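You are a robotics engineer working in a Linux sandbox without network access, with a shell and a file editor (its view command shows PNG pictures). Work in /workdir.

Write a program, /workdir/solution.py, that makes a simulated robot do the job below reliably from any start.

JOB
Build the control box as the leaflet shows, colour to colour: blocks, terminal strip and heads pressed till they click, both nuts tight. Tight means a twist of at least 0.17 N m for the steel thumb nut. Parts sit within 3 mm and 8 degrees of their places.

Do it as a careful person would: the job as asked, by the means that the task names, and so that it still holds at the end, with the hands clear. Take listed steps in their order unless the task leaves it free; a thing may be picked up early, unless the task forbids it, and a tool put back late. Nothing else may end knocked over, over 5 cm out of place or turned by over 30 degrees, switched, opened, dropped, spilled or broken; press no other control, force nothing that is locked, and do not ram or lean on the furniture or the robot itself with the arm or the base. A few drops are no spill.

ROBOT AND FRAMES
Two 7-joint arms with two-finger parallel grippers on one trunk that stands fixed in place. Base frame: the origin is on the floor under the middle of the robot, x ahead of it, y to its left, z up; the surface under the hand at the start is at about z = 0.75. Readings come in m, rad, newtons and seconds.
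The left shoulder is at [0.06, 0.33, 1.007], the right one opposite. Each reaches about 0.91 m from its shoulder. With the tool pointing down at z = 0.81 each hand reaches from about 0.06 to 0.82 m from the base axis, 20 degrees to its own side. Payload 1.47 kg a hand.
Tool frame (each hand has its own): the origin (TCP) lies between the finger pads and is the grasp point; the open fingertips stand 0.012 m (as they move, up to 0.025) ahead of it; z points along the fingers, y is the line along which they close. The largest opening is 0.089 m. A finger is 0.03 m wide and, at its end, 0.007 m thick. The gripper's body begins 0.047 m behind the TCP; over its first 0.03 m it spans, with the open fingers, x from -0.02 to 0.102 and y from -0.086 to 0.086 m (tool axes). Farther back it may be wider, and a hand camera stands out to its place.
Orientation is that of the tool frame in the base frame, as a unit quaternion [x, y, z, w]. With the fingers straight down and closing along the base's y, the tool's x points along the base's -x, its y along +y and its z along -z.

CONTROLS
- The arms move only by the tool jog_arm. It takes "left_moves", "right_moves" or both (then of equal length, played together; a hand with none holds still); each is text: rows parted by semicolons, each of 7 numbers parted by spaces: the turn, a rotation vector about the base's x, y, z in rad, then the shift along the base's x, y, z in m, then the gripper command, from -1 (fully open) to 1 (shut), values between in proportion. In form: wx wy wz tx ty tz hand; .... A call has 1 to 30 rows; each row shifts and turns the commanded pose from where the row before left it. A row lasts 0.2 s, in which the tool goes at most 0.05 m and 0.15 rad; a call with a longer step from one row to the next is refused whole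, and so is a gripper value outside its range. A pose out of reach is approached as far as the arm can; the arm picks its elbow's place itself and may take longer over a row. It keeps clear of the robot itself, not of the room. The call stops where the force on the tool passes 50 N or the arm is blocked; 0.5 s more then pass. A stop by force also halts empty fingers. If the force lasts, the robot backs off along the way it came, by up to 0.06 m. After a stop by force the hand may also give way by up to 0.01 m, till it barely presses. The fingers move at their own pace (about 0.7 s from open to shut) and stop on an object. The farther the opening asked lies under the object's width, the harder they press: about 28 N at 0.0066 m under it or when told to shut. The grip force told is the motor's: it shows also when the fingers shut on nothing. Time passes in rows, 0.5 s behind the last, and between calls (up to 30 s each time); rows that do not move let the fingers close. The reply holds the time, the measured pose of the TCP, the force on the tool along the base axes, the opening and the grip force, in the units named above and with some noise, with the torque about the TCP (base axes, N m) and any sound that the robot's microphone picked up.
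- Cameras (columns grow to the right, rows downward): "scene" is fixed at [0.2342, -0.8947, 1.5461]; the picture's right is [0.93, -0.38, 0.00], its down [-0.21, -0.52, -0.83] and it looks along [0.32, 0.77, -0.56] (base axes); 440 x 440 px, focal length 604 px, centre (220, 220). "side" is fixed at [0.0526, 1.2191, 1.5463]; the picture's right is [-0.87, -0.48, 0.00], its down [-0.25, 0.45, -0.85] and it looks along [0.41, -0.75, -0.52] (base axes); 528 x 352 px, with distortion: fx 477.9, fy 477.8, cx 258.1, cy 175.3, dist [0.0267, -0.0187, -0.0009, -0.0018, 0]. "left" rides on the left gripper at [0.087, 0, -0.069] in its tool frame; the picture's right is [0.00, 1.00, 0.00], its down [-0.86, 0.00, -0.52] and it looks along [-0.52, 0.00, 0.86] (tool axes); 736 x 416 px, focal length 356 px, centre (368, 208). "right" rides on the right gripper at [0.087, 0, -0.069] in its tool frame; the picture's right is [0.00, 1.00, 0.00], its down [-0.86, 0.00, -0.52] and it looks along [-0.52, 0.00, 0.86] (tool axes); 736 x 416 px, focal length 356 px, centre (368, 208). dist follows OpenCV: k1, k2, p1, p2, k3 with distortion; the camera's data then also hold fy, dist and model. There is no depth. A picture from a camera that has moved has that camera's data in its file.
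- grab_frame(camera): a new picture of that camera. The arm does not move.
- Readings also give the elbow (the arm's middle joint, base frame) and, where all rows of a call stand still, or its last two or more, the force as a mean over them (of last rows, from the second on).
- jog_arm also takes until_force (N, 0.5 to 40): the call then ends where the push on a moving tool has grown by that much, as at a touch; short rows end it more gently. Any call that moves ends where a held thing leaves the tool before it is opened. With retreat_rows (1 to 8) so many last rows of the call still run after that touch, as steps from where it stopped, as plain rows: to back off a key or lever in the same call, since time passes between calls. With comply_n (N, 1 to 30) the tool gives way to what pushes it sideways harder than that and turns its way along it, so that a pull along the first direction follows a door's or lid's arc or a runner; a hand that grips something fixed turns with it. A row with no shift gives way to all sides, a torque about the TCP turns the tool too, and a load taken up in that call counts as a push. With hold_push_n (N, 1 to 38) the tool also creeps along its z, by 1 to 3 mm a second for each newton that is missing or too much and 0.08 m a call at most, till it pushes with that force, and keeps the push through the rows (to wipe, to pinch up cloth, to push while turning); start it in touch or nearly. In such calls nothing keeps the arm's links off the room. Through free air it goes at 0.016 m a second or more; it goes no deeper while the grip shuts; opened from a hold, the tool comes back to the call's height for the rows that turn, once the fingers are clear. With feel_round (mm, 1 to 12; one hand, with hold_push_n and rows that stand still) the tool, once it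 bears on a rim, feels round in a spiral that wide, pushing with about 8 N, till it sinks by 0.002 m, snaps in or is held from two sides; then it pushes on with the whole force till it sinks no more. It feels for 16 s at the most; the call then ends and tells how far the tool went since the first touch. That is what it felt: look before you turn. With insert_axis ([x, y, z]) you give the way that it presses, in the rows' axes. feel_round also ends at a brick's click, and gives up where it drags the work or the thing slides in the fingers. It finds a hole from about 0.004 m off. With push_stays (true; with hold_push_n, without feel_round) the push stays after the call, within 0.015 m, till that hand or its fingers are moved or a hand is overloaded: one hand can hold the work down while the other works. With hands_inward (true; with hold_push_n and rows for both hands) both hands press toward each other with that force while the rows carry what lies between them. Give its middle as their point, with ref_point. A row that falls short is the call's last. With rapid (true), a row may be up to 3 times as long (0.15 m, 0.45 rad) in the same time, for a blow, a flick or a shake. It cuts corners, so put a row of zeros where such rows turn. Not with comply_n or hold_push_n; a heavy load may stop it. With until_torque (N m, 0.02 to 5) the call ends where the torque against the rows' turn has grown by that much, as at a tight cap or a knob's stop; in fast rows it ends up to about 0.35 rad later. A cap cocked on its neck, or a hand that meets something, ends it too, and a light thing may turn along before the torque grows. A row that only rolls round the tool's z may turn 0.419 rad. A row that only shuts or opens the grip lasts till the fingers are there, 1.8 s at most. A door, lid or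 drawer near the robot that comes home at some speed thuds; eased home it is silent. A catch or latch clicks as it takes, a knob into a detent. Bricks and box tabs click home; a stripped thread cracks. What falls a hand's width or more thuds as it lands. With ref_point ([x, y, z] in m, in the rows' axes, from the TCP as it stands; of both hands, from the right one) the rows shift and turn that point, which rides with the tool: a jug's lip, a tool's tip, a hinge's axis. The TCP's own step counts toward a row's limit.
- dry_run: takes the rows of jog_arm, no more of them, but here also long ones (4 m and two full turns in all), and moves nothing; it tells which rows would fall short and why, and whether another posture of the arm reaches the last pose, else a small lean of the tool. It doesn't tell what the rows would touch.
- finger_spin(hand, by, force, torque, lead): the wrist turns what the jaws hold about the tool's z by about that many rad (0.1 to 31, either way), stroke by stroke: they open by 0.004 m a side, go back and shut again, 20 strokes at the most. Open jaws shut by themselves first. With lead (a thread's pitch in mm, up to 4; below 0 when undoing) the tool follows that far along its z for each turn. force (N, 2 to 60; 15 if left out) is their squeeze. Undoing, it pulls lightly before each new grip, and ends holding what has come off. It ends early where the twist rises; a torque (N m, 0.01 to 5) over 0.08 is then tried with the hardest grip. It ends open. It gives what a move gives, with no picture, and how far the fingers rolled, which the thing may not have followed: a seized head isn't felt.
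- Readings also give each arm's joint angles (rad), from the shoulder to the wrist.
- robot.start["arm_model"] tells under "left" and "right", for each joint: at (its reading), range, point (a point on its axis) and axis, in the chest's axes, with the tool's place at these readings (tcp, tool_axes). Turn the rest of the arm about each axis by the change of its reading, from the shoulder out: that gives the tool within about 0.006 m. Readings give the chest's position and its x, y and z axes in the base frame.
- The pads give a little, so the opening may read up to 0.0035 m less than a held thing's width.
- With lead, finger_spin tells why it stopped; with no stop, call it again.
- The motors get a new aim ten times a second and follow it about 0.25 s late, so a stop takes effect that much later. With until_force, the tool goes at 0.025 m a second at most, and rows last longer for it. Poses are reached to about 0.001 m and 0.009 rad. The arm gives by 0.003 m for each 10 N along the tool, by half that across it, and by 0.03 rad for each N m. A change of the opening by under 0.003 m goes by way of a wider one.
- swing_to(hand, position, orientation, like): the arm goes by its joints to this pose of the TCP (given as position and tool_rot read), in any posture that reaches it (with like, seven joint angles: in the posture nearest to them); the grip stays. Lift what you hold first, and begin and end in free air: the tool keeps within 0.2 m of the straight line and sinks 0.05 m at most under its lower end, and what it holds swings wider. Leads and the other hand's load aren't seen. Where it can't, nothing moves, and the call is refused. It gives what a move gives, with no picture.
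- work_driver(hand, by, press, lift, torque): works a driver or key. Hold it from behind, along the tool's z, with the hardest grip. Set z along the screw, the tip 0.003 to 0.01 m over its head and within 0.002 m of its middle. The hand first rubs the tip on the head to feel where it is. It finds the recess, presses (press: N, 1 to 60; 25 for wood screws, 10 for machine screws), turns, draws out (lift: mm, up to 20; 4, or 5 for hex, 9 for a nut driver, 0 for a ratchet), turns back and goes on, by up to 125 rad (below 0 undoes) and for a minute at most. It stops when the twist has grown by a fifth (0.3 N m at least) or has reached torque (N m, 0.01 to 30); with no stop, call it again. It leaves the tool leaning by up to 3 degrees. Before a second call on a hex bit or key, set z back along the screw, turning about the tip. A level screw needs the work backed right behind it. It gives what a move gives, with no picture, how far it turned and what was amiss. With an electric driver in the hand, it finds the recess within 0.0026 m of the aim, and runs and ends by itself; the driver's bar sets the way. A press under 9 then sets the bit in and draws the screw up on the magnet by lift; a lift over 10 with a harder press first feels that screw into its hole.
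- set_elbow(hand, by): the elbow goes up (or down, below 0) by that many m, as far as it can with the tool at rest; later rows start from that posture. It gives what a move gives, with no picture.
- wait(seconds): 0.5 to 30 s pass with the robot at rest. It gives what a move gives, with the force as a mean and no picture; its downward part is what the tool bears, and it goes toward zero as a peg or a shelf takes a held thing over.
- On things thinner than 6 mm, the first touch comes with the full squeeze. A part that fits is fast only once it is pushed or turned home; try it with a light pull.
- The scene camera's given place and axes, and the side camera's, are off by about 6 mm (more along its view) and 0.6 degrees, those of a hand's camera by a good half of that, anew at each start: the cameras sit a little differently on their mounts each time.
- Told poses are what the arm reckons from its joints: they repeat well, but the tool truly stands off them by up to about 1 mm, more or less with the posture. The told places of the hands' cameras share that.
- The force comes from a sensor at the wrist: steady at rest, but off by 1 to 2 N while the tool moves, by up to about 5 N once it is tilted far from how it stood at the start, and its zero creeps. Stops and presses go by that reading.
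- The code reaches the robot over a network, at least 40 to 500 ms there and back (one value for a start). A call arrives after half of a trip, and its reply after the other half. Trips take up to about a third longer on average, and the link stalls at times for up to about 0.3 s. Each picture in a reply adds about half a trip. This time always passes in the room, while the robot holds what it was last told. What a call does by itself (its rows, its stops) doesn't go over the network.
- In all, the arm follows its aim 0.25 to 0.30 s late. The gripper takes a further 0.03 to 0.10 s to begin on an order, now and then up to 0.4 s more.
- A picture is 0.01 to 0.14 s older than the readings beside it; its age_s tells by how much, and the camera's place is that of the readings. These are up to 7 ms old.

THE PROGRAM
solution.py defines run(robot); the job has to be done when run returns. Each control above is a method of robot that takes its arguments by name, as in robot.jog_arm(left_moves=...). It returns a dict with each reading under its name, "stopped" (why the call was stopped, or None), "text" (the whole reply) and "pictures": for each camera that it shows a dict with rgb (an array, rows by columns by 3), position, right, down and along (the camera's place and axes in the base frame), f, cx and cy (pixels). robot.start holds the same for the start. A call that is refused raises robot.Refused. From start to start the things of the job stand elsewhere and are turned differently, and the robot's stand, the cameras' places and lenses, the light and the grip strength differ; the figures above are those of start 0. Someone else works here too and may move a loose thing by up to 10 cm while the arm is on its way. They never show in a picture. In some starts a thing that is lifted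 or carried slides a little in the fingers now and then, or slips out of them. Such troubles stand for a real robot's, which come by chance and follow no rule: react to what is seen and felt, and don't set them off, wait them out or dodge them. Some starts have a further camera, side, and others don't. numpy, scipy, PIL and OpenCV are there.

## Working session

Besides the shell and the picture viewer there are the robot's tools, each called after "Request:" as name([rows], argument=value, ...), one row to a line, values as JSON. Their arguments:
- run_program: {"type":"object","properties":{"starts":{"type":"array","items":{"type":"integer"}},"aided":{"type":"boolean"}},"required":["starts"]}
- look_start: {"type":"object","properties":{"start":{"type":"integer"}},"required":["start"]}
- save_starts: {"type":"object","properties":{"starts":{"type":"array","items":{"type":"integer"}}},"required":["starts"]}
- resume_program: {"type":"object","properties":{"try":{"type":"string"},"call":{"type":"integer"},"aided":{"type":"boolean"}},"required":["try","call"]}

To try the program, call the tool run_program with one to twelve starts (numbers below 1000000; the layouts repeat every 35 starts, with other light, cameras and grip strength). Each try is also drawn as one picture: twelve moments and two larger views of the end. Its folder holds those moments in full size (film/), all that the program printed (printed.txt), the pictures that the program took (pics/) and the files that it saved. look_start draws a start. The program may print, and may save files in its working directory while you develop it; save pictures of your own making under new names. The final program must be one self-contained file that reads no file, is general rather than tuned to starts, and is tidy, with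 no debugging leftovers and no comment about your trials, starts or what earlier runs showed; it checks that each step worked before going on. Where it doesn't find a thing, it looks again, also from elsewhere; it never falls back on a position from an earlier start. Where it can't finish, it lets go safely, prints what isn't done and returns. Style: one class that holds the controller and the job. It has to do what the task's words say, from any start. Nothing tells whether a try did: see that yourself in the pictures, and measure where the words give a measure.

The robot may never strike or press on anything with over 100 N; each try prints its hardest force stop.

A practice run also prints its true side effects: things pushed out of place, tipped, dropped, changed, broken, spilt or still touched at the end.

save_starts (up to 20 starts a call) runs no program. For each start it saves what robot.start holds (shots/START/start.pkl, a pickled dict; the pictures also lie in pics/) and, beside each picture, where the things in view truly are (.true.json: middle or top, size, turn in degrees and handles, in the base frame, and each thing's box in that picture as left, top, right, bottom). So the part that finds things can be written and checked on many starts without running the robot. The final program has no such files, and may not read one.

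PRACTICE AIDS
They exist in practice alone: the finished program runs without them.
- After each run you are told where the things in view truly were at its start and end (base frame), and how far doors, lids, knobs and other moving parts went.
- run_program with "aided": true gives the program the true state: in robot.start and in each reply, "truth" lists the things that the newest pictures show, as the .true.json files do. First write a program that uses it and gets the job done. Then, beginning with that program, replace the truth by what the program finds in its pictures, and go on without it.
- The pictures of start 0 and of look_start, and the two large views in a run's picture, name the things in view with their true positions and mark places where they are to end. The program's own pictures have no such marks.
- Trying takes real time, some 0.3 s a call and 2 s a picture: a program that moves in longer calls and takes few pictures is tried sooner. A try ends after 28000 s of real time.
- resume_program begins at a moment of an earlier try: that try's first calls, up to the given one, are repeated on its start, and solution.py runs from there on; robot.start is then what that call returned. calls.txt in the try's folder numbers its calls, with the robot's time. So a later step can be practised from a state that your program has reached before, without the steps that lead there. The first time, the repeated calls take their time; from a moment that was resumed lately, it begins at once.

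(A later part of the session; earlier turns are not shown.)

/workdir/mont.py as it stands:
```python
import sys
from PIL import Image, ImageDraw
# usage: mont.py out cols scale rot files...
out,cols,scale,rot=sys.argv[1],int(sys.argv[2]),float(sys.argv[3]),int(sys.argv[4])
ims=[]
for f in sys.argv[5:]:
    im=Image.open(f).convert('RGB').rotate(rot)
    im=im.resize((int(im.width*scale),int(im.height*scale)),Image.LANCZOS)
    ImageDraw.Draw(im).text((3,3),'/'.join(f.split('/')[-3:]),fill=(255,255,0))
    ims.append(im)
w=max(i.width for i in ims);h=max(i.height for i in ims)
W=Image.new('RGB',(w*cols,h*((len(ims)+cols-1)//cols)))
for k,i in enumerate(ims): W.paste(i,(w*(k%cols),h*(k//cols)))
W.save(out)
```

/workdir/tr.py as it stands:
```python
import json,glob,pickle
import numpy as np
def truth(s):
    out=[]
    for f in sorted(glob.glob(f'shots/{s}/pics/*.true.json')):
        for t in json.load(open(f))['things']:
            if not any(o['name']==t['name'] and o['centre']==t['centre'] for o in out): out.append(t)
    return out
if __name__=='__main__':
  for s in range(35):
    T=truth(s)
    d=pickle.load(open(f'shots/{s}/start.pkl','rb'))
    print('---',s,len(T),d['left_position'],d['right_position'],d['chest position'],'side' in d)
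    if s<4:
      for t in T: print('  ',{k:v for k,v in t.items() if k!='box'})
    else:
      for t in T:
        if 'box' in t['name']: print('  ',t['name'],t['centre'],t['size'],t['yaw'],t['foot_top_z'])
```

View /tmp/a.png

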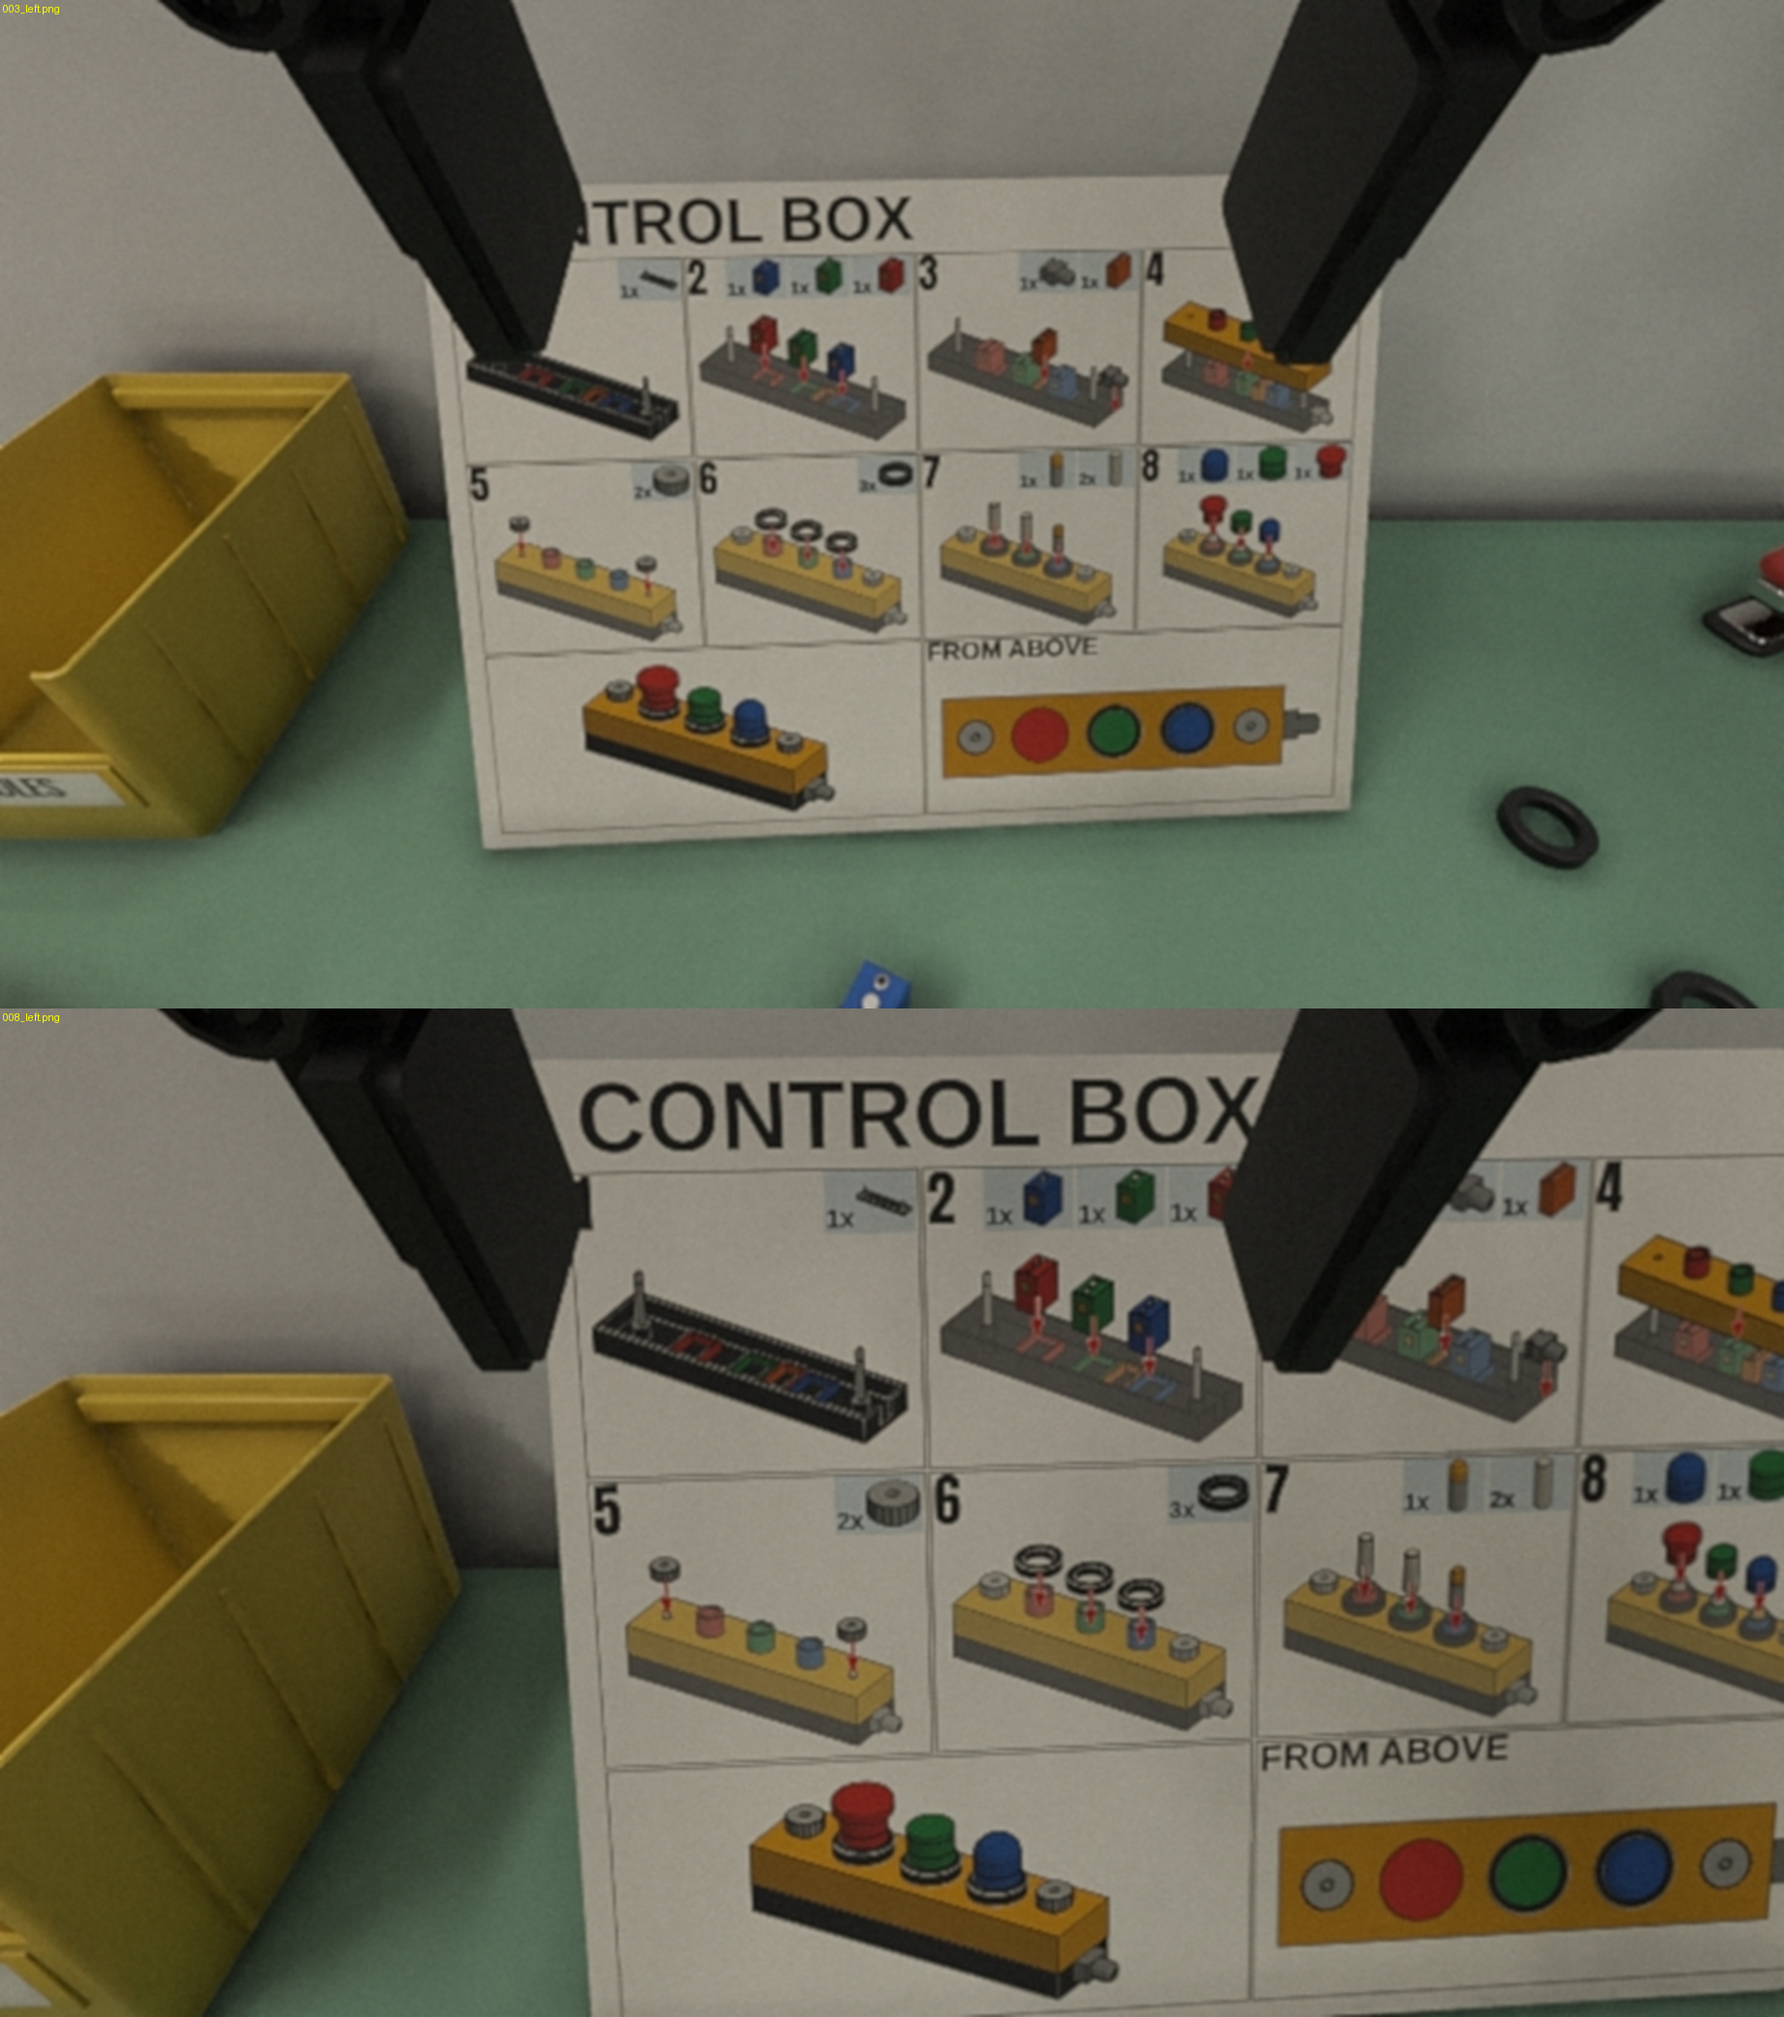

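View /tmp/b.png

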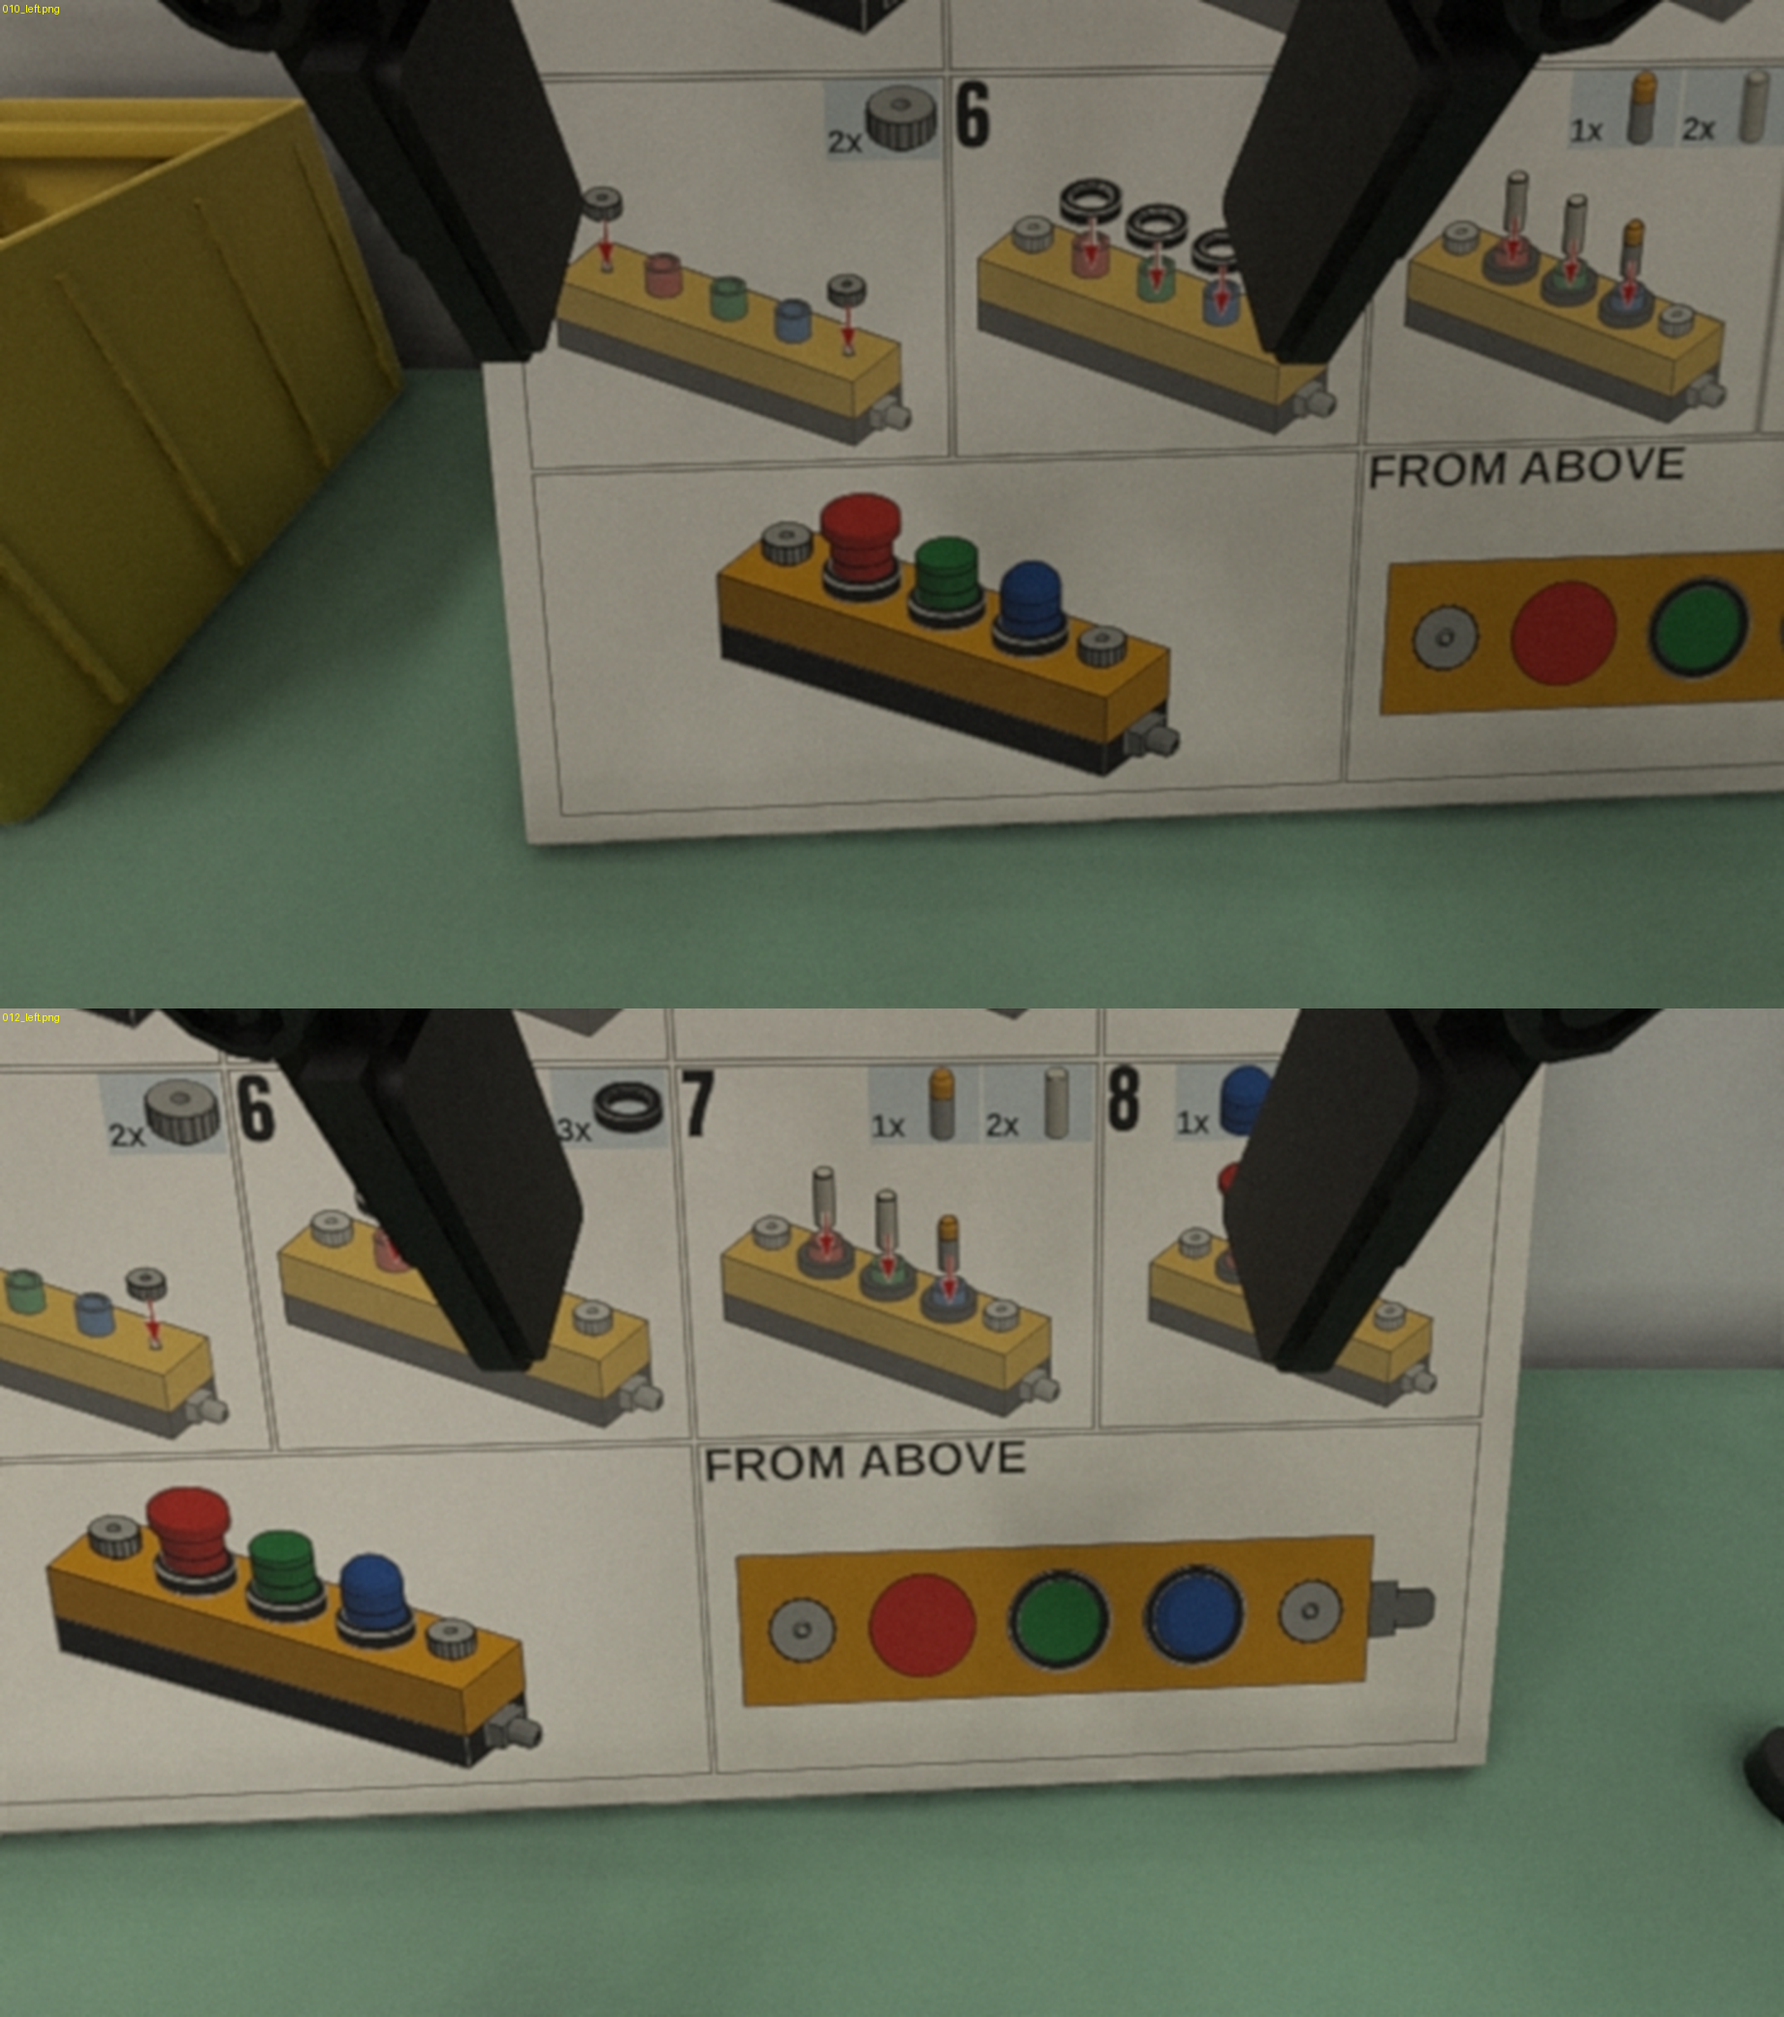

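View /tmp/c.png

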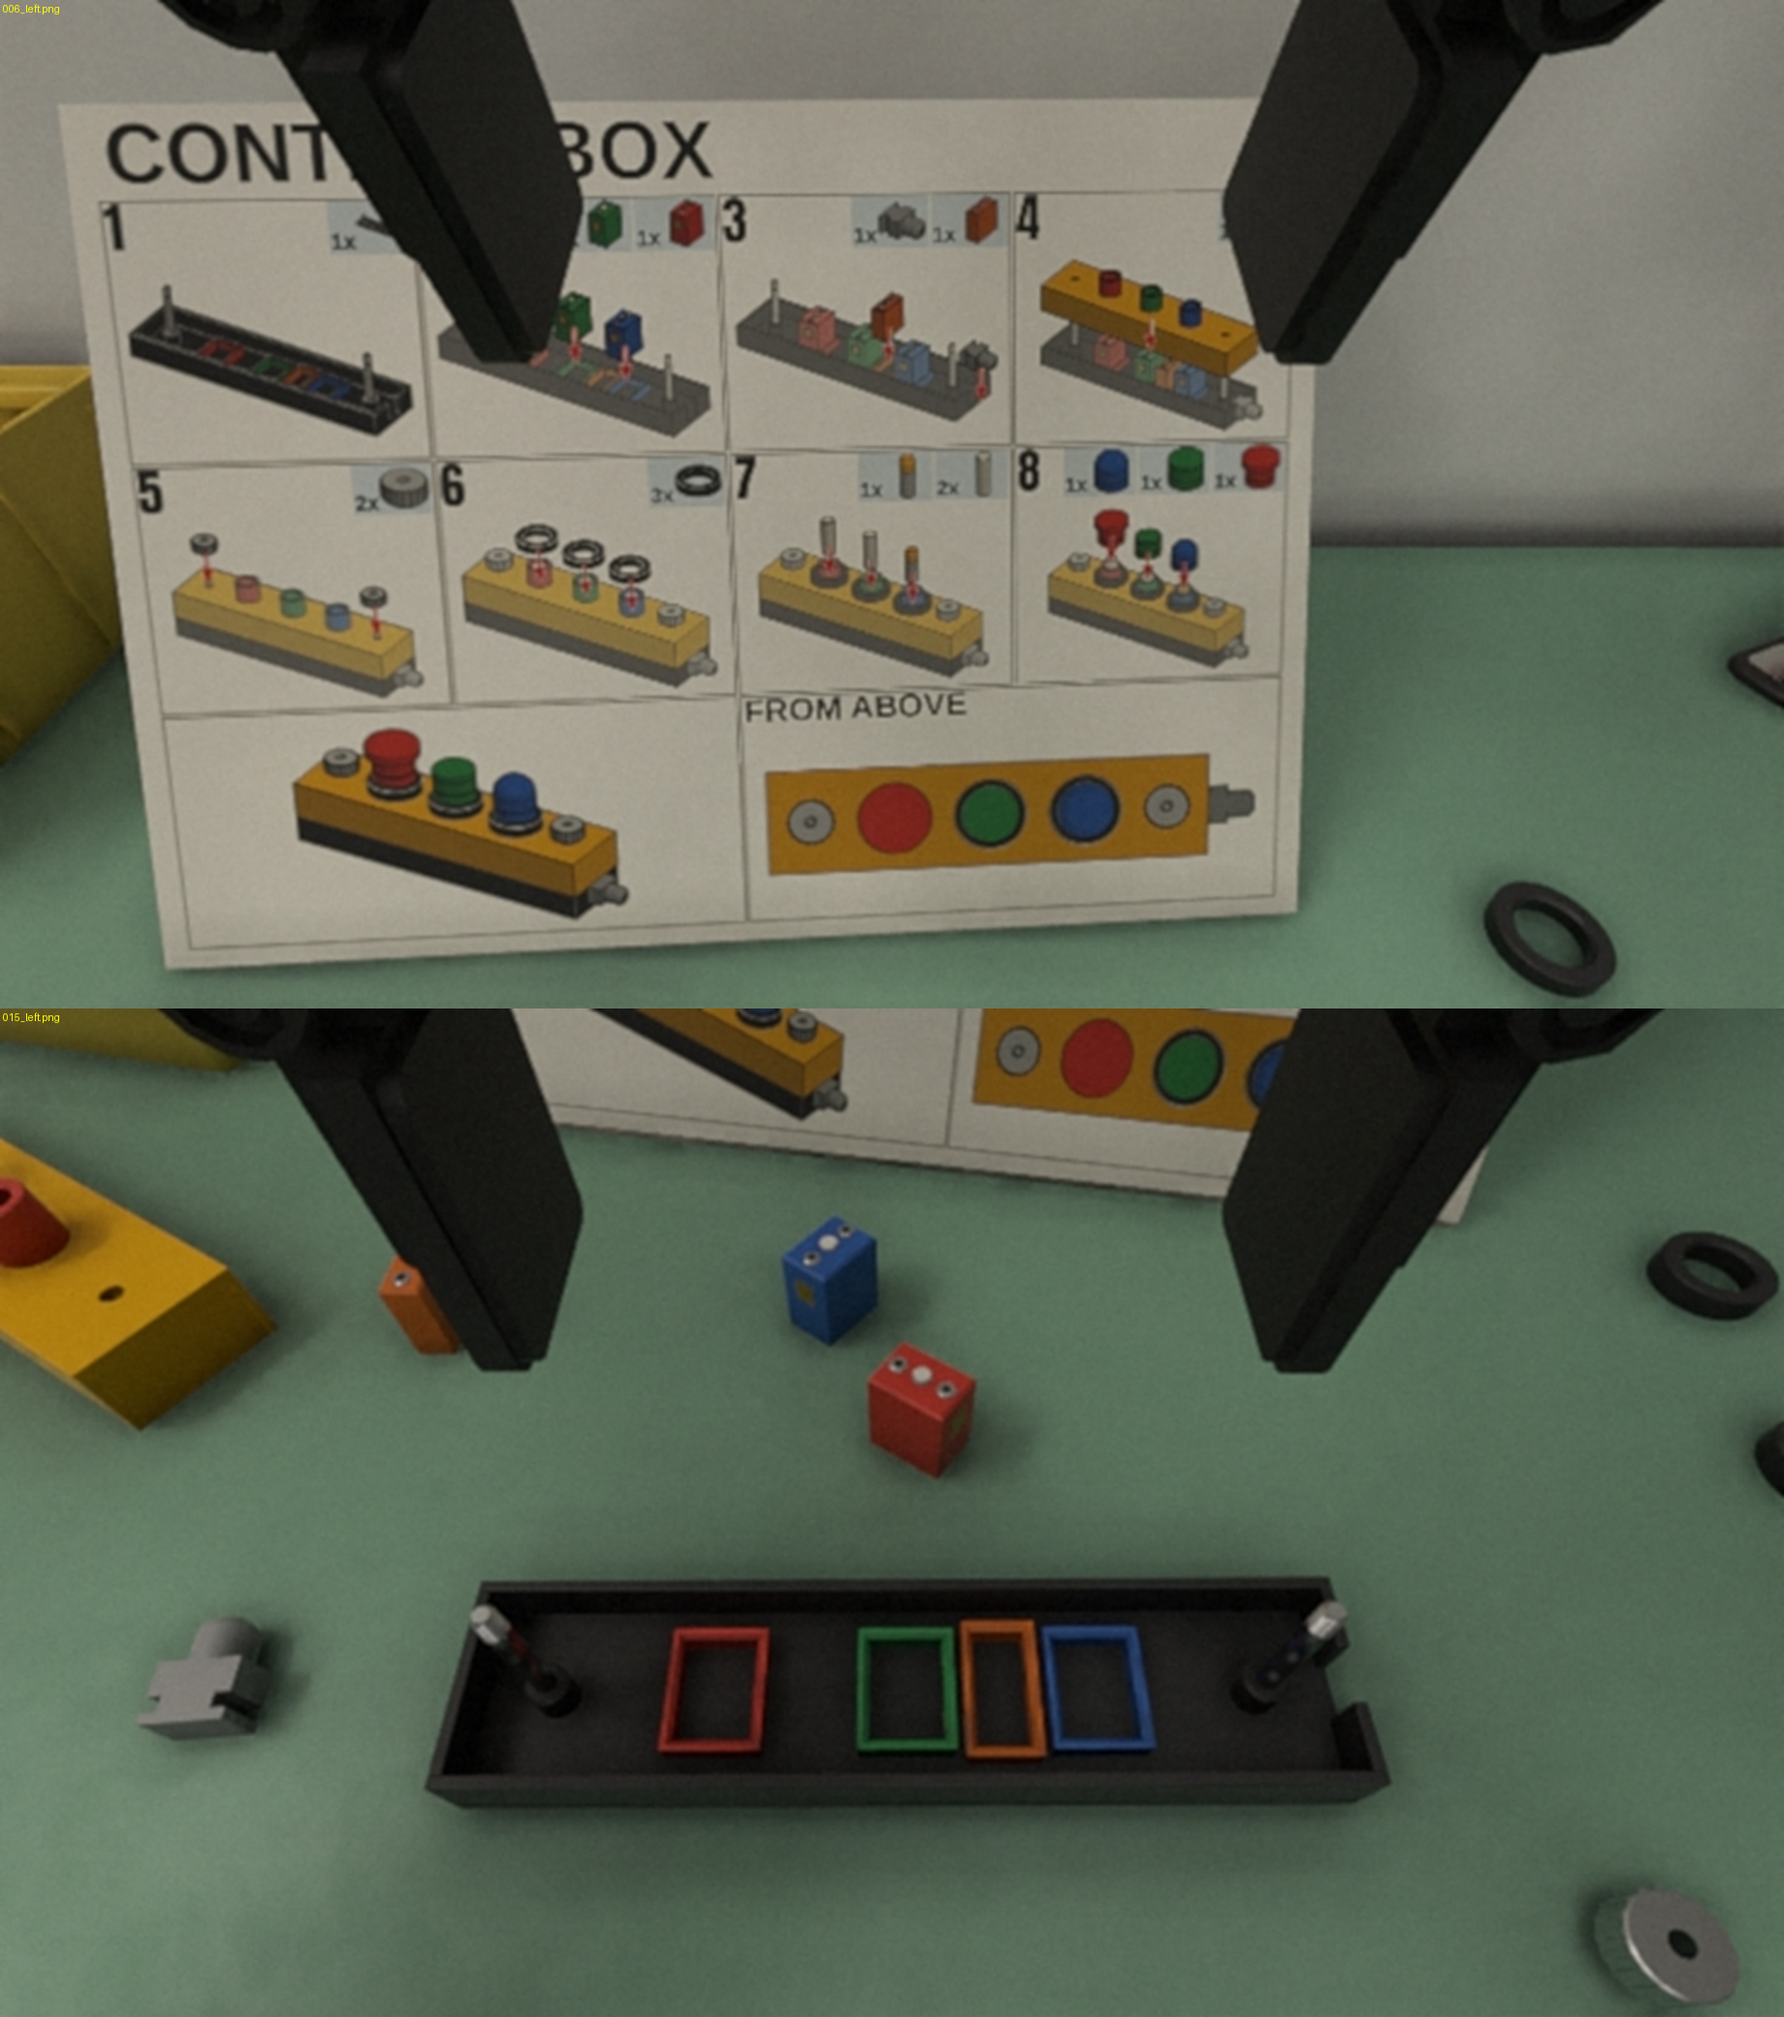

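```bash
cd /workdir && cat > /tmp/a.py <<'E'
import sys; sys.path.insert(0,'/workdir')
from tr import *
from scipy.spatial.transform import Rotation as Rot
np.set_printoptions(precision=4,suppress=True,linewidth=200)
P={}
for s in range(35):
    d=pickle.load(open(f'shots/{s}/start.pkl','rb'))
    o=[]
    for h in ('left','right'):
        c=d['pictures'][h];R=Rot.from_quat(d[h+'_tool_rot']).as_matrix()
        o+=[R.T@(c['position']-d[h+'_position']),np.round(R.T@c['along'],3),c['f'],c['cx'],c['cy'],c.get('dist')]
    if s<6 or o[2]!=356 or o[5] is not None: print(s,*o,list(d['pictures']),d['pictures']['scene']['rgb'].shape)
    for t in truth(s):
        P.setdefault(t['name'],[]).append(t['centre']+t['size']+[t['tilt']]+t['foot_top_z'])
for k,v in P.items():
    v=np.array(v);print(k,len(v),v.min(0),v.max(0))
E
python3 /tmp/a.py; python3 mont.py /tmp/a.png 3 0.7 180 shots/{1,2,3,7,11,22}/pics/000_{left,right}.png; which gcc g++ cc; python3 -c "import numba" ; python3 -c "import matplotlib"; pip list 2>/dev/null
```

```text
0 [ 0.0872  0.0001 -0.0693] [-0.518 -0.001  0.856] 356.0 368.0 208.0 None [ 0.0868  0.0004 -0.07  ] [-0.517  0.001  0.856] 356.0 368.0 208.0 None ['scene', 'right', 'left', 'side'] (440, 440, 3)
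1 [ 0.087  -0.0002 -0.0692] [-0.517  0.     0.856] 356.0 368.0 208.0 None [ 0.0869  0.0004 -0.0698] [-0.518  0.     0.855] 356.0 368.0 208.0 None ['scene', 'right', 'left', 'side'] (440, 440, 3)
2 [ 0.0873  0.0005 -0.0692] [-0.518  0.     0.855] 356.0 368.0 208.0 None [ 0.0859  0.0004 -0.0698] [-0.518  0.001  0.856] 356.0 368.0 208.0 None ['scene', 'right', 'left', 'side'] (440, 440, 3)
3 [ 0.0874  0.0004 -0.0688] [-0.517  0.     0.856] 356.0 368.0 208.0 None [ 0.0863 -0.0003 -0.0701] [-0.517 -0.001  0.856] 356.0 368.0 208.0 None ['scene', 'right', 'left', 'side'] (440, 440, 3)
4 [ 0.0873 -0.0002 -0.0691] [-0.518  0.     0.855] 356.0 368.0 208.0 None [ 0.0866  0.0005 -0.0697] [-0.518  0.001  0.856] 356.0 368.0 208.0 None ['scene', 'right', 'left', 'side'] (440, 440, 3)
5 [ 0.0866  0.0003 -0.0692] [-0.517  0.001  0.856] 356.0 368.0 208.0 None [ 0.0863 -0.0004 -0.07  ] [-0.516  0.001  0.856] 356.0 368.0 208.0 None ['scene', 'right', 'left', 'side'] (440, 440, 3)
control box base 35 [ 0.305 -0.157  0.781  0.24   0.058  0.063  0.     0.75   0.813] [0.73  0.28  0.781 0.24  0.058 0.063 0.    0.75  0.813]
cable gland 35 [0.345 0.028 0.758 0.033 0.022 0.016 0.    0.75  0.766] [0.748 0.475 0.758 0.033 0.022 0.016 0.    0.75  0.766]
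control box cover 35 [0.411 0.171 0.775 0.24  0.058 0.05  0.    0.75  0.8  ] [0.786 0.562 0.775 0.24  0.058 0.05  0.    0.75  0.8  ]
button collar 105 [ 0.298 -0.436  0.755  0.04   0.04   0.01   0.     0.75   0.76 ] [0.904 0.26  0.755 0.04  0.04  0.01  0.    0.75  0.76 ]
plunger 70 [ 0.272 -0.451  0.77   0.014  0.014  0.04   0.     0.75   0.79 ] [0.83  0.329 0.77  0.014 0.014 0.04  0.    0.75  0.79 ]
pilot lamp 35 [ 0.363 -0.471  0.77   0.014  0.014  0.04   0.     0.75   0.79 ] [0.815 0.184 0.77  0.014 0.014 0.04  0.    0.75  0.79 ]
contact block 105 [ 0.255 -0.19   0.768  0.02   0.028  0.036  0.     0.75   0.786] [0.812 0.526 0.768 0.02  0.028 0.036 0.    0.75  0.786]
terminal strip 35 [ 0.299 -0.023  0.766  0.014  0.032  0.032  0.     0.75   0.782] [0.886 0.488 0.766 0.014 0.032 0.032 0.    0.75  0.782]
steel thumb nut 70 [ 0.297 -0.522  0.757  0.024  0.024  0.015  0.     0.75   0.765] [0.927 0.374 0.757 0.024 0.024 0.015 0.    0.75  0.765]
stop mushroom 35 [ 0.343 -0.455  0.767  0.04   0.04   0.034  0.     0.75   0.784] [0.843 0.155 0.767 0.04  0.04  0.034 0.    0.75  0.784]which: no gcc in (/usr/local/sbin:/usr/local/bin:/usr/sbin:/usr/bin:/sbin:/bin)
which: no g++ in (/usr/local/sbin:/usr/local/bin:/usr/sbin:/usr/bin:/sbin:/bin)
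which: no cc in (/usr/local/sbin:/usr/local/bin:/usr/sbin:/usr/bin:/sbin:/bin)
Traceback (most recent call last):
  File "<string>", line 1, in <module>
    import numba
ModuleNotFoundError: No module named 'numba'
Traceback (most recent call last):
  File "<string>", line 1, in <module>
    import matplotlib
ModuleNotFoundError: No module named 'matplotlib'
```

View /tmp/a.png

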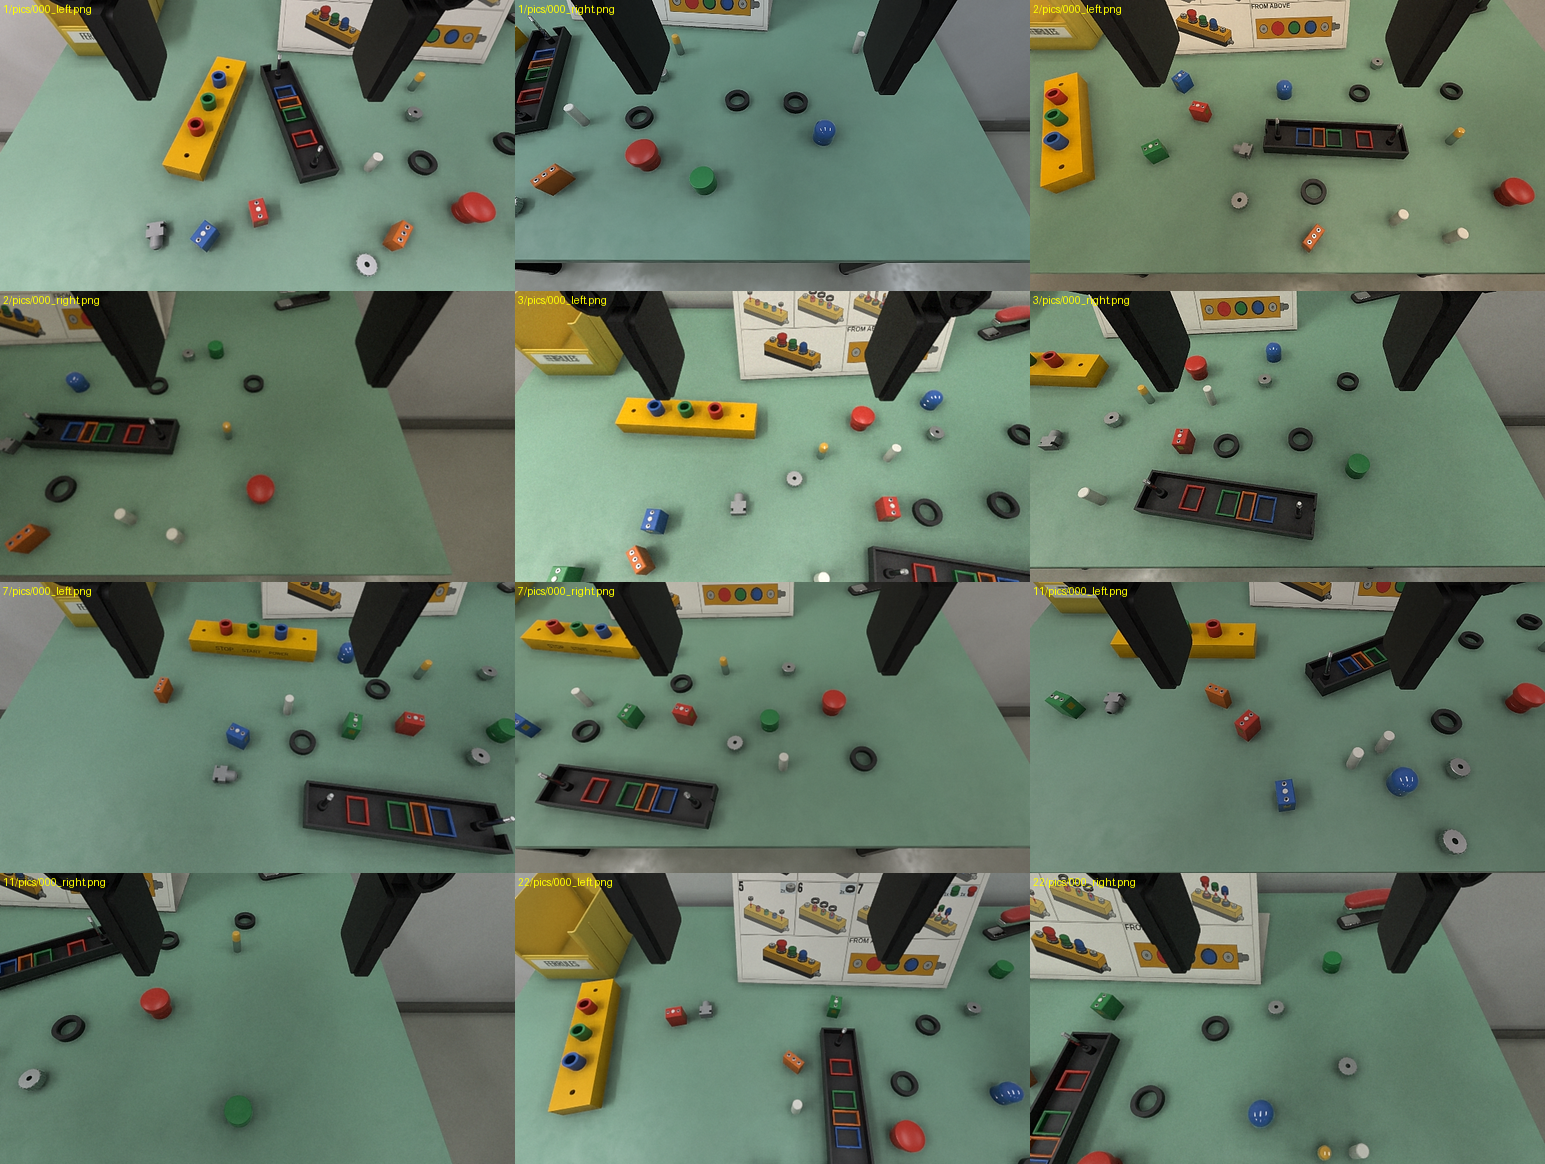

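```bash
cd /workdir && cat > /tmp/a.py <<'E'
import sys; sys.path.insert(0,'/workdir')
from tr import *
np.set_printoptions(precision=3,suppress=True,linewidth=200)
S={'L':np.array([.06,.33]),'R':np.array([.06,-.33])}
def poly(t):
    a=np.radians(t['yaw']);R=np.array([[np.cos(a),-np.sin(a)],[np.sin(a),np.cos(a)]])
    sx,sy=t['size'][:2]
    if sx==sy: q=np.linspace(0,6.28,40);P=np.c_[np.cos(q),np.sin(q)]*sx/2
    else:
        u=np.linspace(-1,1,30);o=np.ones(30);P=np.r_[np.c_[u,o],np.c_[u,-o],np.c_[o,u],np.c_[-o,u]]*[sx/2,sy/2]
    return P@R.T+t['centre'][:2]
for s in range(35):
    o=[];T=truth(s)
    for t in T:
        c=np.array(t['centre'][:2]);d=min(np.linalg.norm(c-v) for v in S.values())
        if t['name']=='control box base':
            a=np.radians(t['yaw']);u=np.array([np.cos(a),np.sin(a)])
            b=[round(float(max(np.linalg.norm(c+k*u-v) for k in(-.1,.13))),2) for v in S.values()]
        elif d>0.70: o.append('%s %.3f'%(t['name'].split()[-1],d))
    g=sorted((round(float(np.linalg.norm(poly(a)[:,None]-poly(b_)[None],axis=2).min()),3),a['name'].split()[-1],b_['name'].split()[-1]) for i,a in enumerate(T) for b_ in T[:i])
    print(s,b,g[0],o)
d=pickle.load(open('shots/5/start.pkl','rb'));print(d['arm_model']['left'])
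for s in range(8):
    d=pickle.load(open(f'shots/{s}/start.pkl','rb'));print(d['left_joint angles'],d['right_joint angles'])
E
python3 /tmp/a.py
```

```text
0 [0.66, 0.78] (0.037, 'block', 'block') ['collar 0.724', 'collar 0.813', 'block 0.705']
1 [0.8, 1.02] (0.028, 'cover', 'base') ['plunger 0.749', 'lamp 0.793', 'block 0.779', 'nut 0.723']
2 [0.68, 0.64] (0.017, 'gland', 'base') []
3 [0.7, 0.46] (0.019, 'strip', 'block') []
4 [0.65, 0.81] (0.026, 'plunger', 'collar') ['cover 0.702', 'lamp 0.760', 'nut 0.707']
5 [0.53, 0.69] (0.021, 'block', 'gland') []
6 [0.74, 0.8] (0.034, 'block', 'block') ['collar 0.709', 'strip 0.835', 'nut 0.867']
7 [0.45, 0.68] (0.034, 'block', 'gland') []
8 [0.7, 0.63] (0.029, 'collar', 'plunger') ['nut 0.723']
9 [0.77, 0.73] (0.029, 'strip', 'gland') ['gland 0.705', 'collar 0.757']
10 [0.66, 0.8] (0.027, 'block', 'block') ['cover 0.737', 'plunger 0.725']
11 [0.86, 0.7] (0.033, 'block', 'gland') ['collar 0.759', 'collar 0.701']
12 [0.71, 0.68] (0.032, 'nut', 'plunger') ['collar 0.771', 'block 0.751']
13 [0.75, 0.71] (0.033, 'mushroom', 'nut') ['plunger 0.750', 'collar 0.837', 'collar 0.724', 'block 0.726']
14 [0.59, 0.77] (0.032, 'nut', 'base') ['collar 0.750', 'nut 0.713']
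15 [0.81, 0.73] (0.028, 'mushroom', 'strip') ['gland 0.719', 'collar 0.725', 'block 0.765']
16 [0.59, 0.58] (0.019, 'block', 'cover') []
17 [0.8, 0.85] (0.026, 'strip', 'cover') ['collar 0.774', 'plunger 0.787']
18 [0.68, 0.66] (0.028, 'strip', 'base') []
19 [0.67, 0.87] (0.025, 'nut', 'lamp') ['collar 0.803']
20 [0.67, 0.61] (0.029, 'collar', 'plunger') []
21 [0.61, 0.72] (0.027, 'lamp', 'base') ['collar 0.710', 'block 0.727', 'nut 0.735']
22 [0.48, 0.63] (0.026, 'block', 'gland') []
23 [0.68, 0.69] (0.024, 'mushroom', 'block') ['lamp 0.768', 'strip 0.856']
24 [0.74, 0.74] (0.035, 'collar', 'base') ['cover 0.712']
25 [0.63, 0.83] (0.027, 'nut', 'cover') ['collar 0.721', 'lamp 0.719', 'block 0.716']
26 [0.64, 0.84] (0.025, 'nut', 'block') ['plunger 0.745', 'collar 0.724', 'collar 0.798', 'nut 0.749']
27 [0.6, 0.69] (0.029, 'mushroom', 'plunger') ['collar 0.756', 'collar 0.736']
28 [0.67, 0.67] (0.026, 'block', 'base') []
29 [0.44, 0.57] (0.036, 'cover', 'gland') []
30 [0.58, 0.73] (0.032, 'strip', 'gland') []
31 [0.76, 0.85] (0.028, 'cover', 'base') ['cover 0.725', 'collar 0.823', 'collar 0.844', 'lamp 0.746']
32 [0.64, 0.7] (0.025, 'nut', 'collar') []
33 [0.68, 0.69] (0.016, 'block', 'plunger') ['collar 0.737']
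34 [0.72, 0.73] (0.035, 'strip', 'cover') ['mushroom 0.796']
{'at': [0.64123, -0.39654, -0.2618, 2.0656, -0.10071, 1.46032, -2.73284], 'range': [[-3.05433, 3.05433], [-2.02458, 2.05949], [-3.05433, 3.05433], [-0.05236, 3.15905], [-3.05433, 3.05433], [-1.65806, 3.10669], [-3.05433, 3.05433]], 'point': [[0.06, 0.33, 0.0], [0.06, 0.33, 0.0], [-0.0307, 0.3977, 0.2703], [0.0149, 0.3806, 0.2898], [0.338, 0.2487, 0.3289], [0.338, 0.2487, 0.3289], [0.4078, 0.2184, 0.232]], 'axis': [[0.0, 0.0, -1.0], [0.5981, 0.8014, 0.0], [0.3096, -0.231, -0.9224], [0.3864, 0.9169, -0.1], [-0.9116, 0.3961, 0.1097], [0.3985, 0.9172, -0.0001], [-0.0004, 0.0003, 1.0]], 'slides': [False, False, False, False, False, False, False], 'tcp': [0.4078, 0.2184, 0.0822], 'tool_axes': [[-1.0, 0.0012, -0.0004], [0.0012, 1.0, -0.0003], [0.0004, -0.0003, -1.0]]}
[1.45, -0.648, -0.855, 2.168, -0.476, 1.447, -2.37] [0.81, -0.258, -0.141, 1.951, -0.037, 1.445, -2.463]
[-1.805, -0.482, 1.51, 1.792, 0.489, 1.401, 2.752] [0.384, -0.023, 0.068, 1.953, 0.002, 1.21, -2.69]
[0.572, -0.126, 0.147, 1.881, 0.019, 1.382, -2.426] [1.068, -0.661, -0.737, 2.201, -0.428, 1.473, -2.649]
[0.215, 0.063, 0.298, 1.703, -0.019, 1.377, -2.625] [1.319, -0.7, -0.78, 2.232, -0.475, 1.463, -2.414]
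[1.0, -0.527, -0.62, 2.042, -0.291, 1.541, -2.681] [1.456, -0.304, -0.867, 1.997, -0.236, 1.349, -2.478]
[0.641, -0.396, -0.262, 2.066, -0.101, 1.461, -2.733] [1.442, -0.417, -0.874, 2.115, -0.328, 1.316, -2.445]
[0.473, -0.079, 0.049, 2.042, 0.005, 1.18, -2.621] [-1.042, -0.646, 0.789, 2.208, 0.443, 1.433, 2.709]
[-1.012, -0.62, 0.794, 2.232, 0.435, 1.391, 2.74] [0.621, -0.182, 0.066, 2.005, 0.012, 1.316, -2.456]
```

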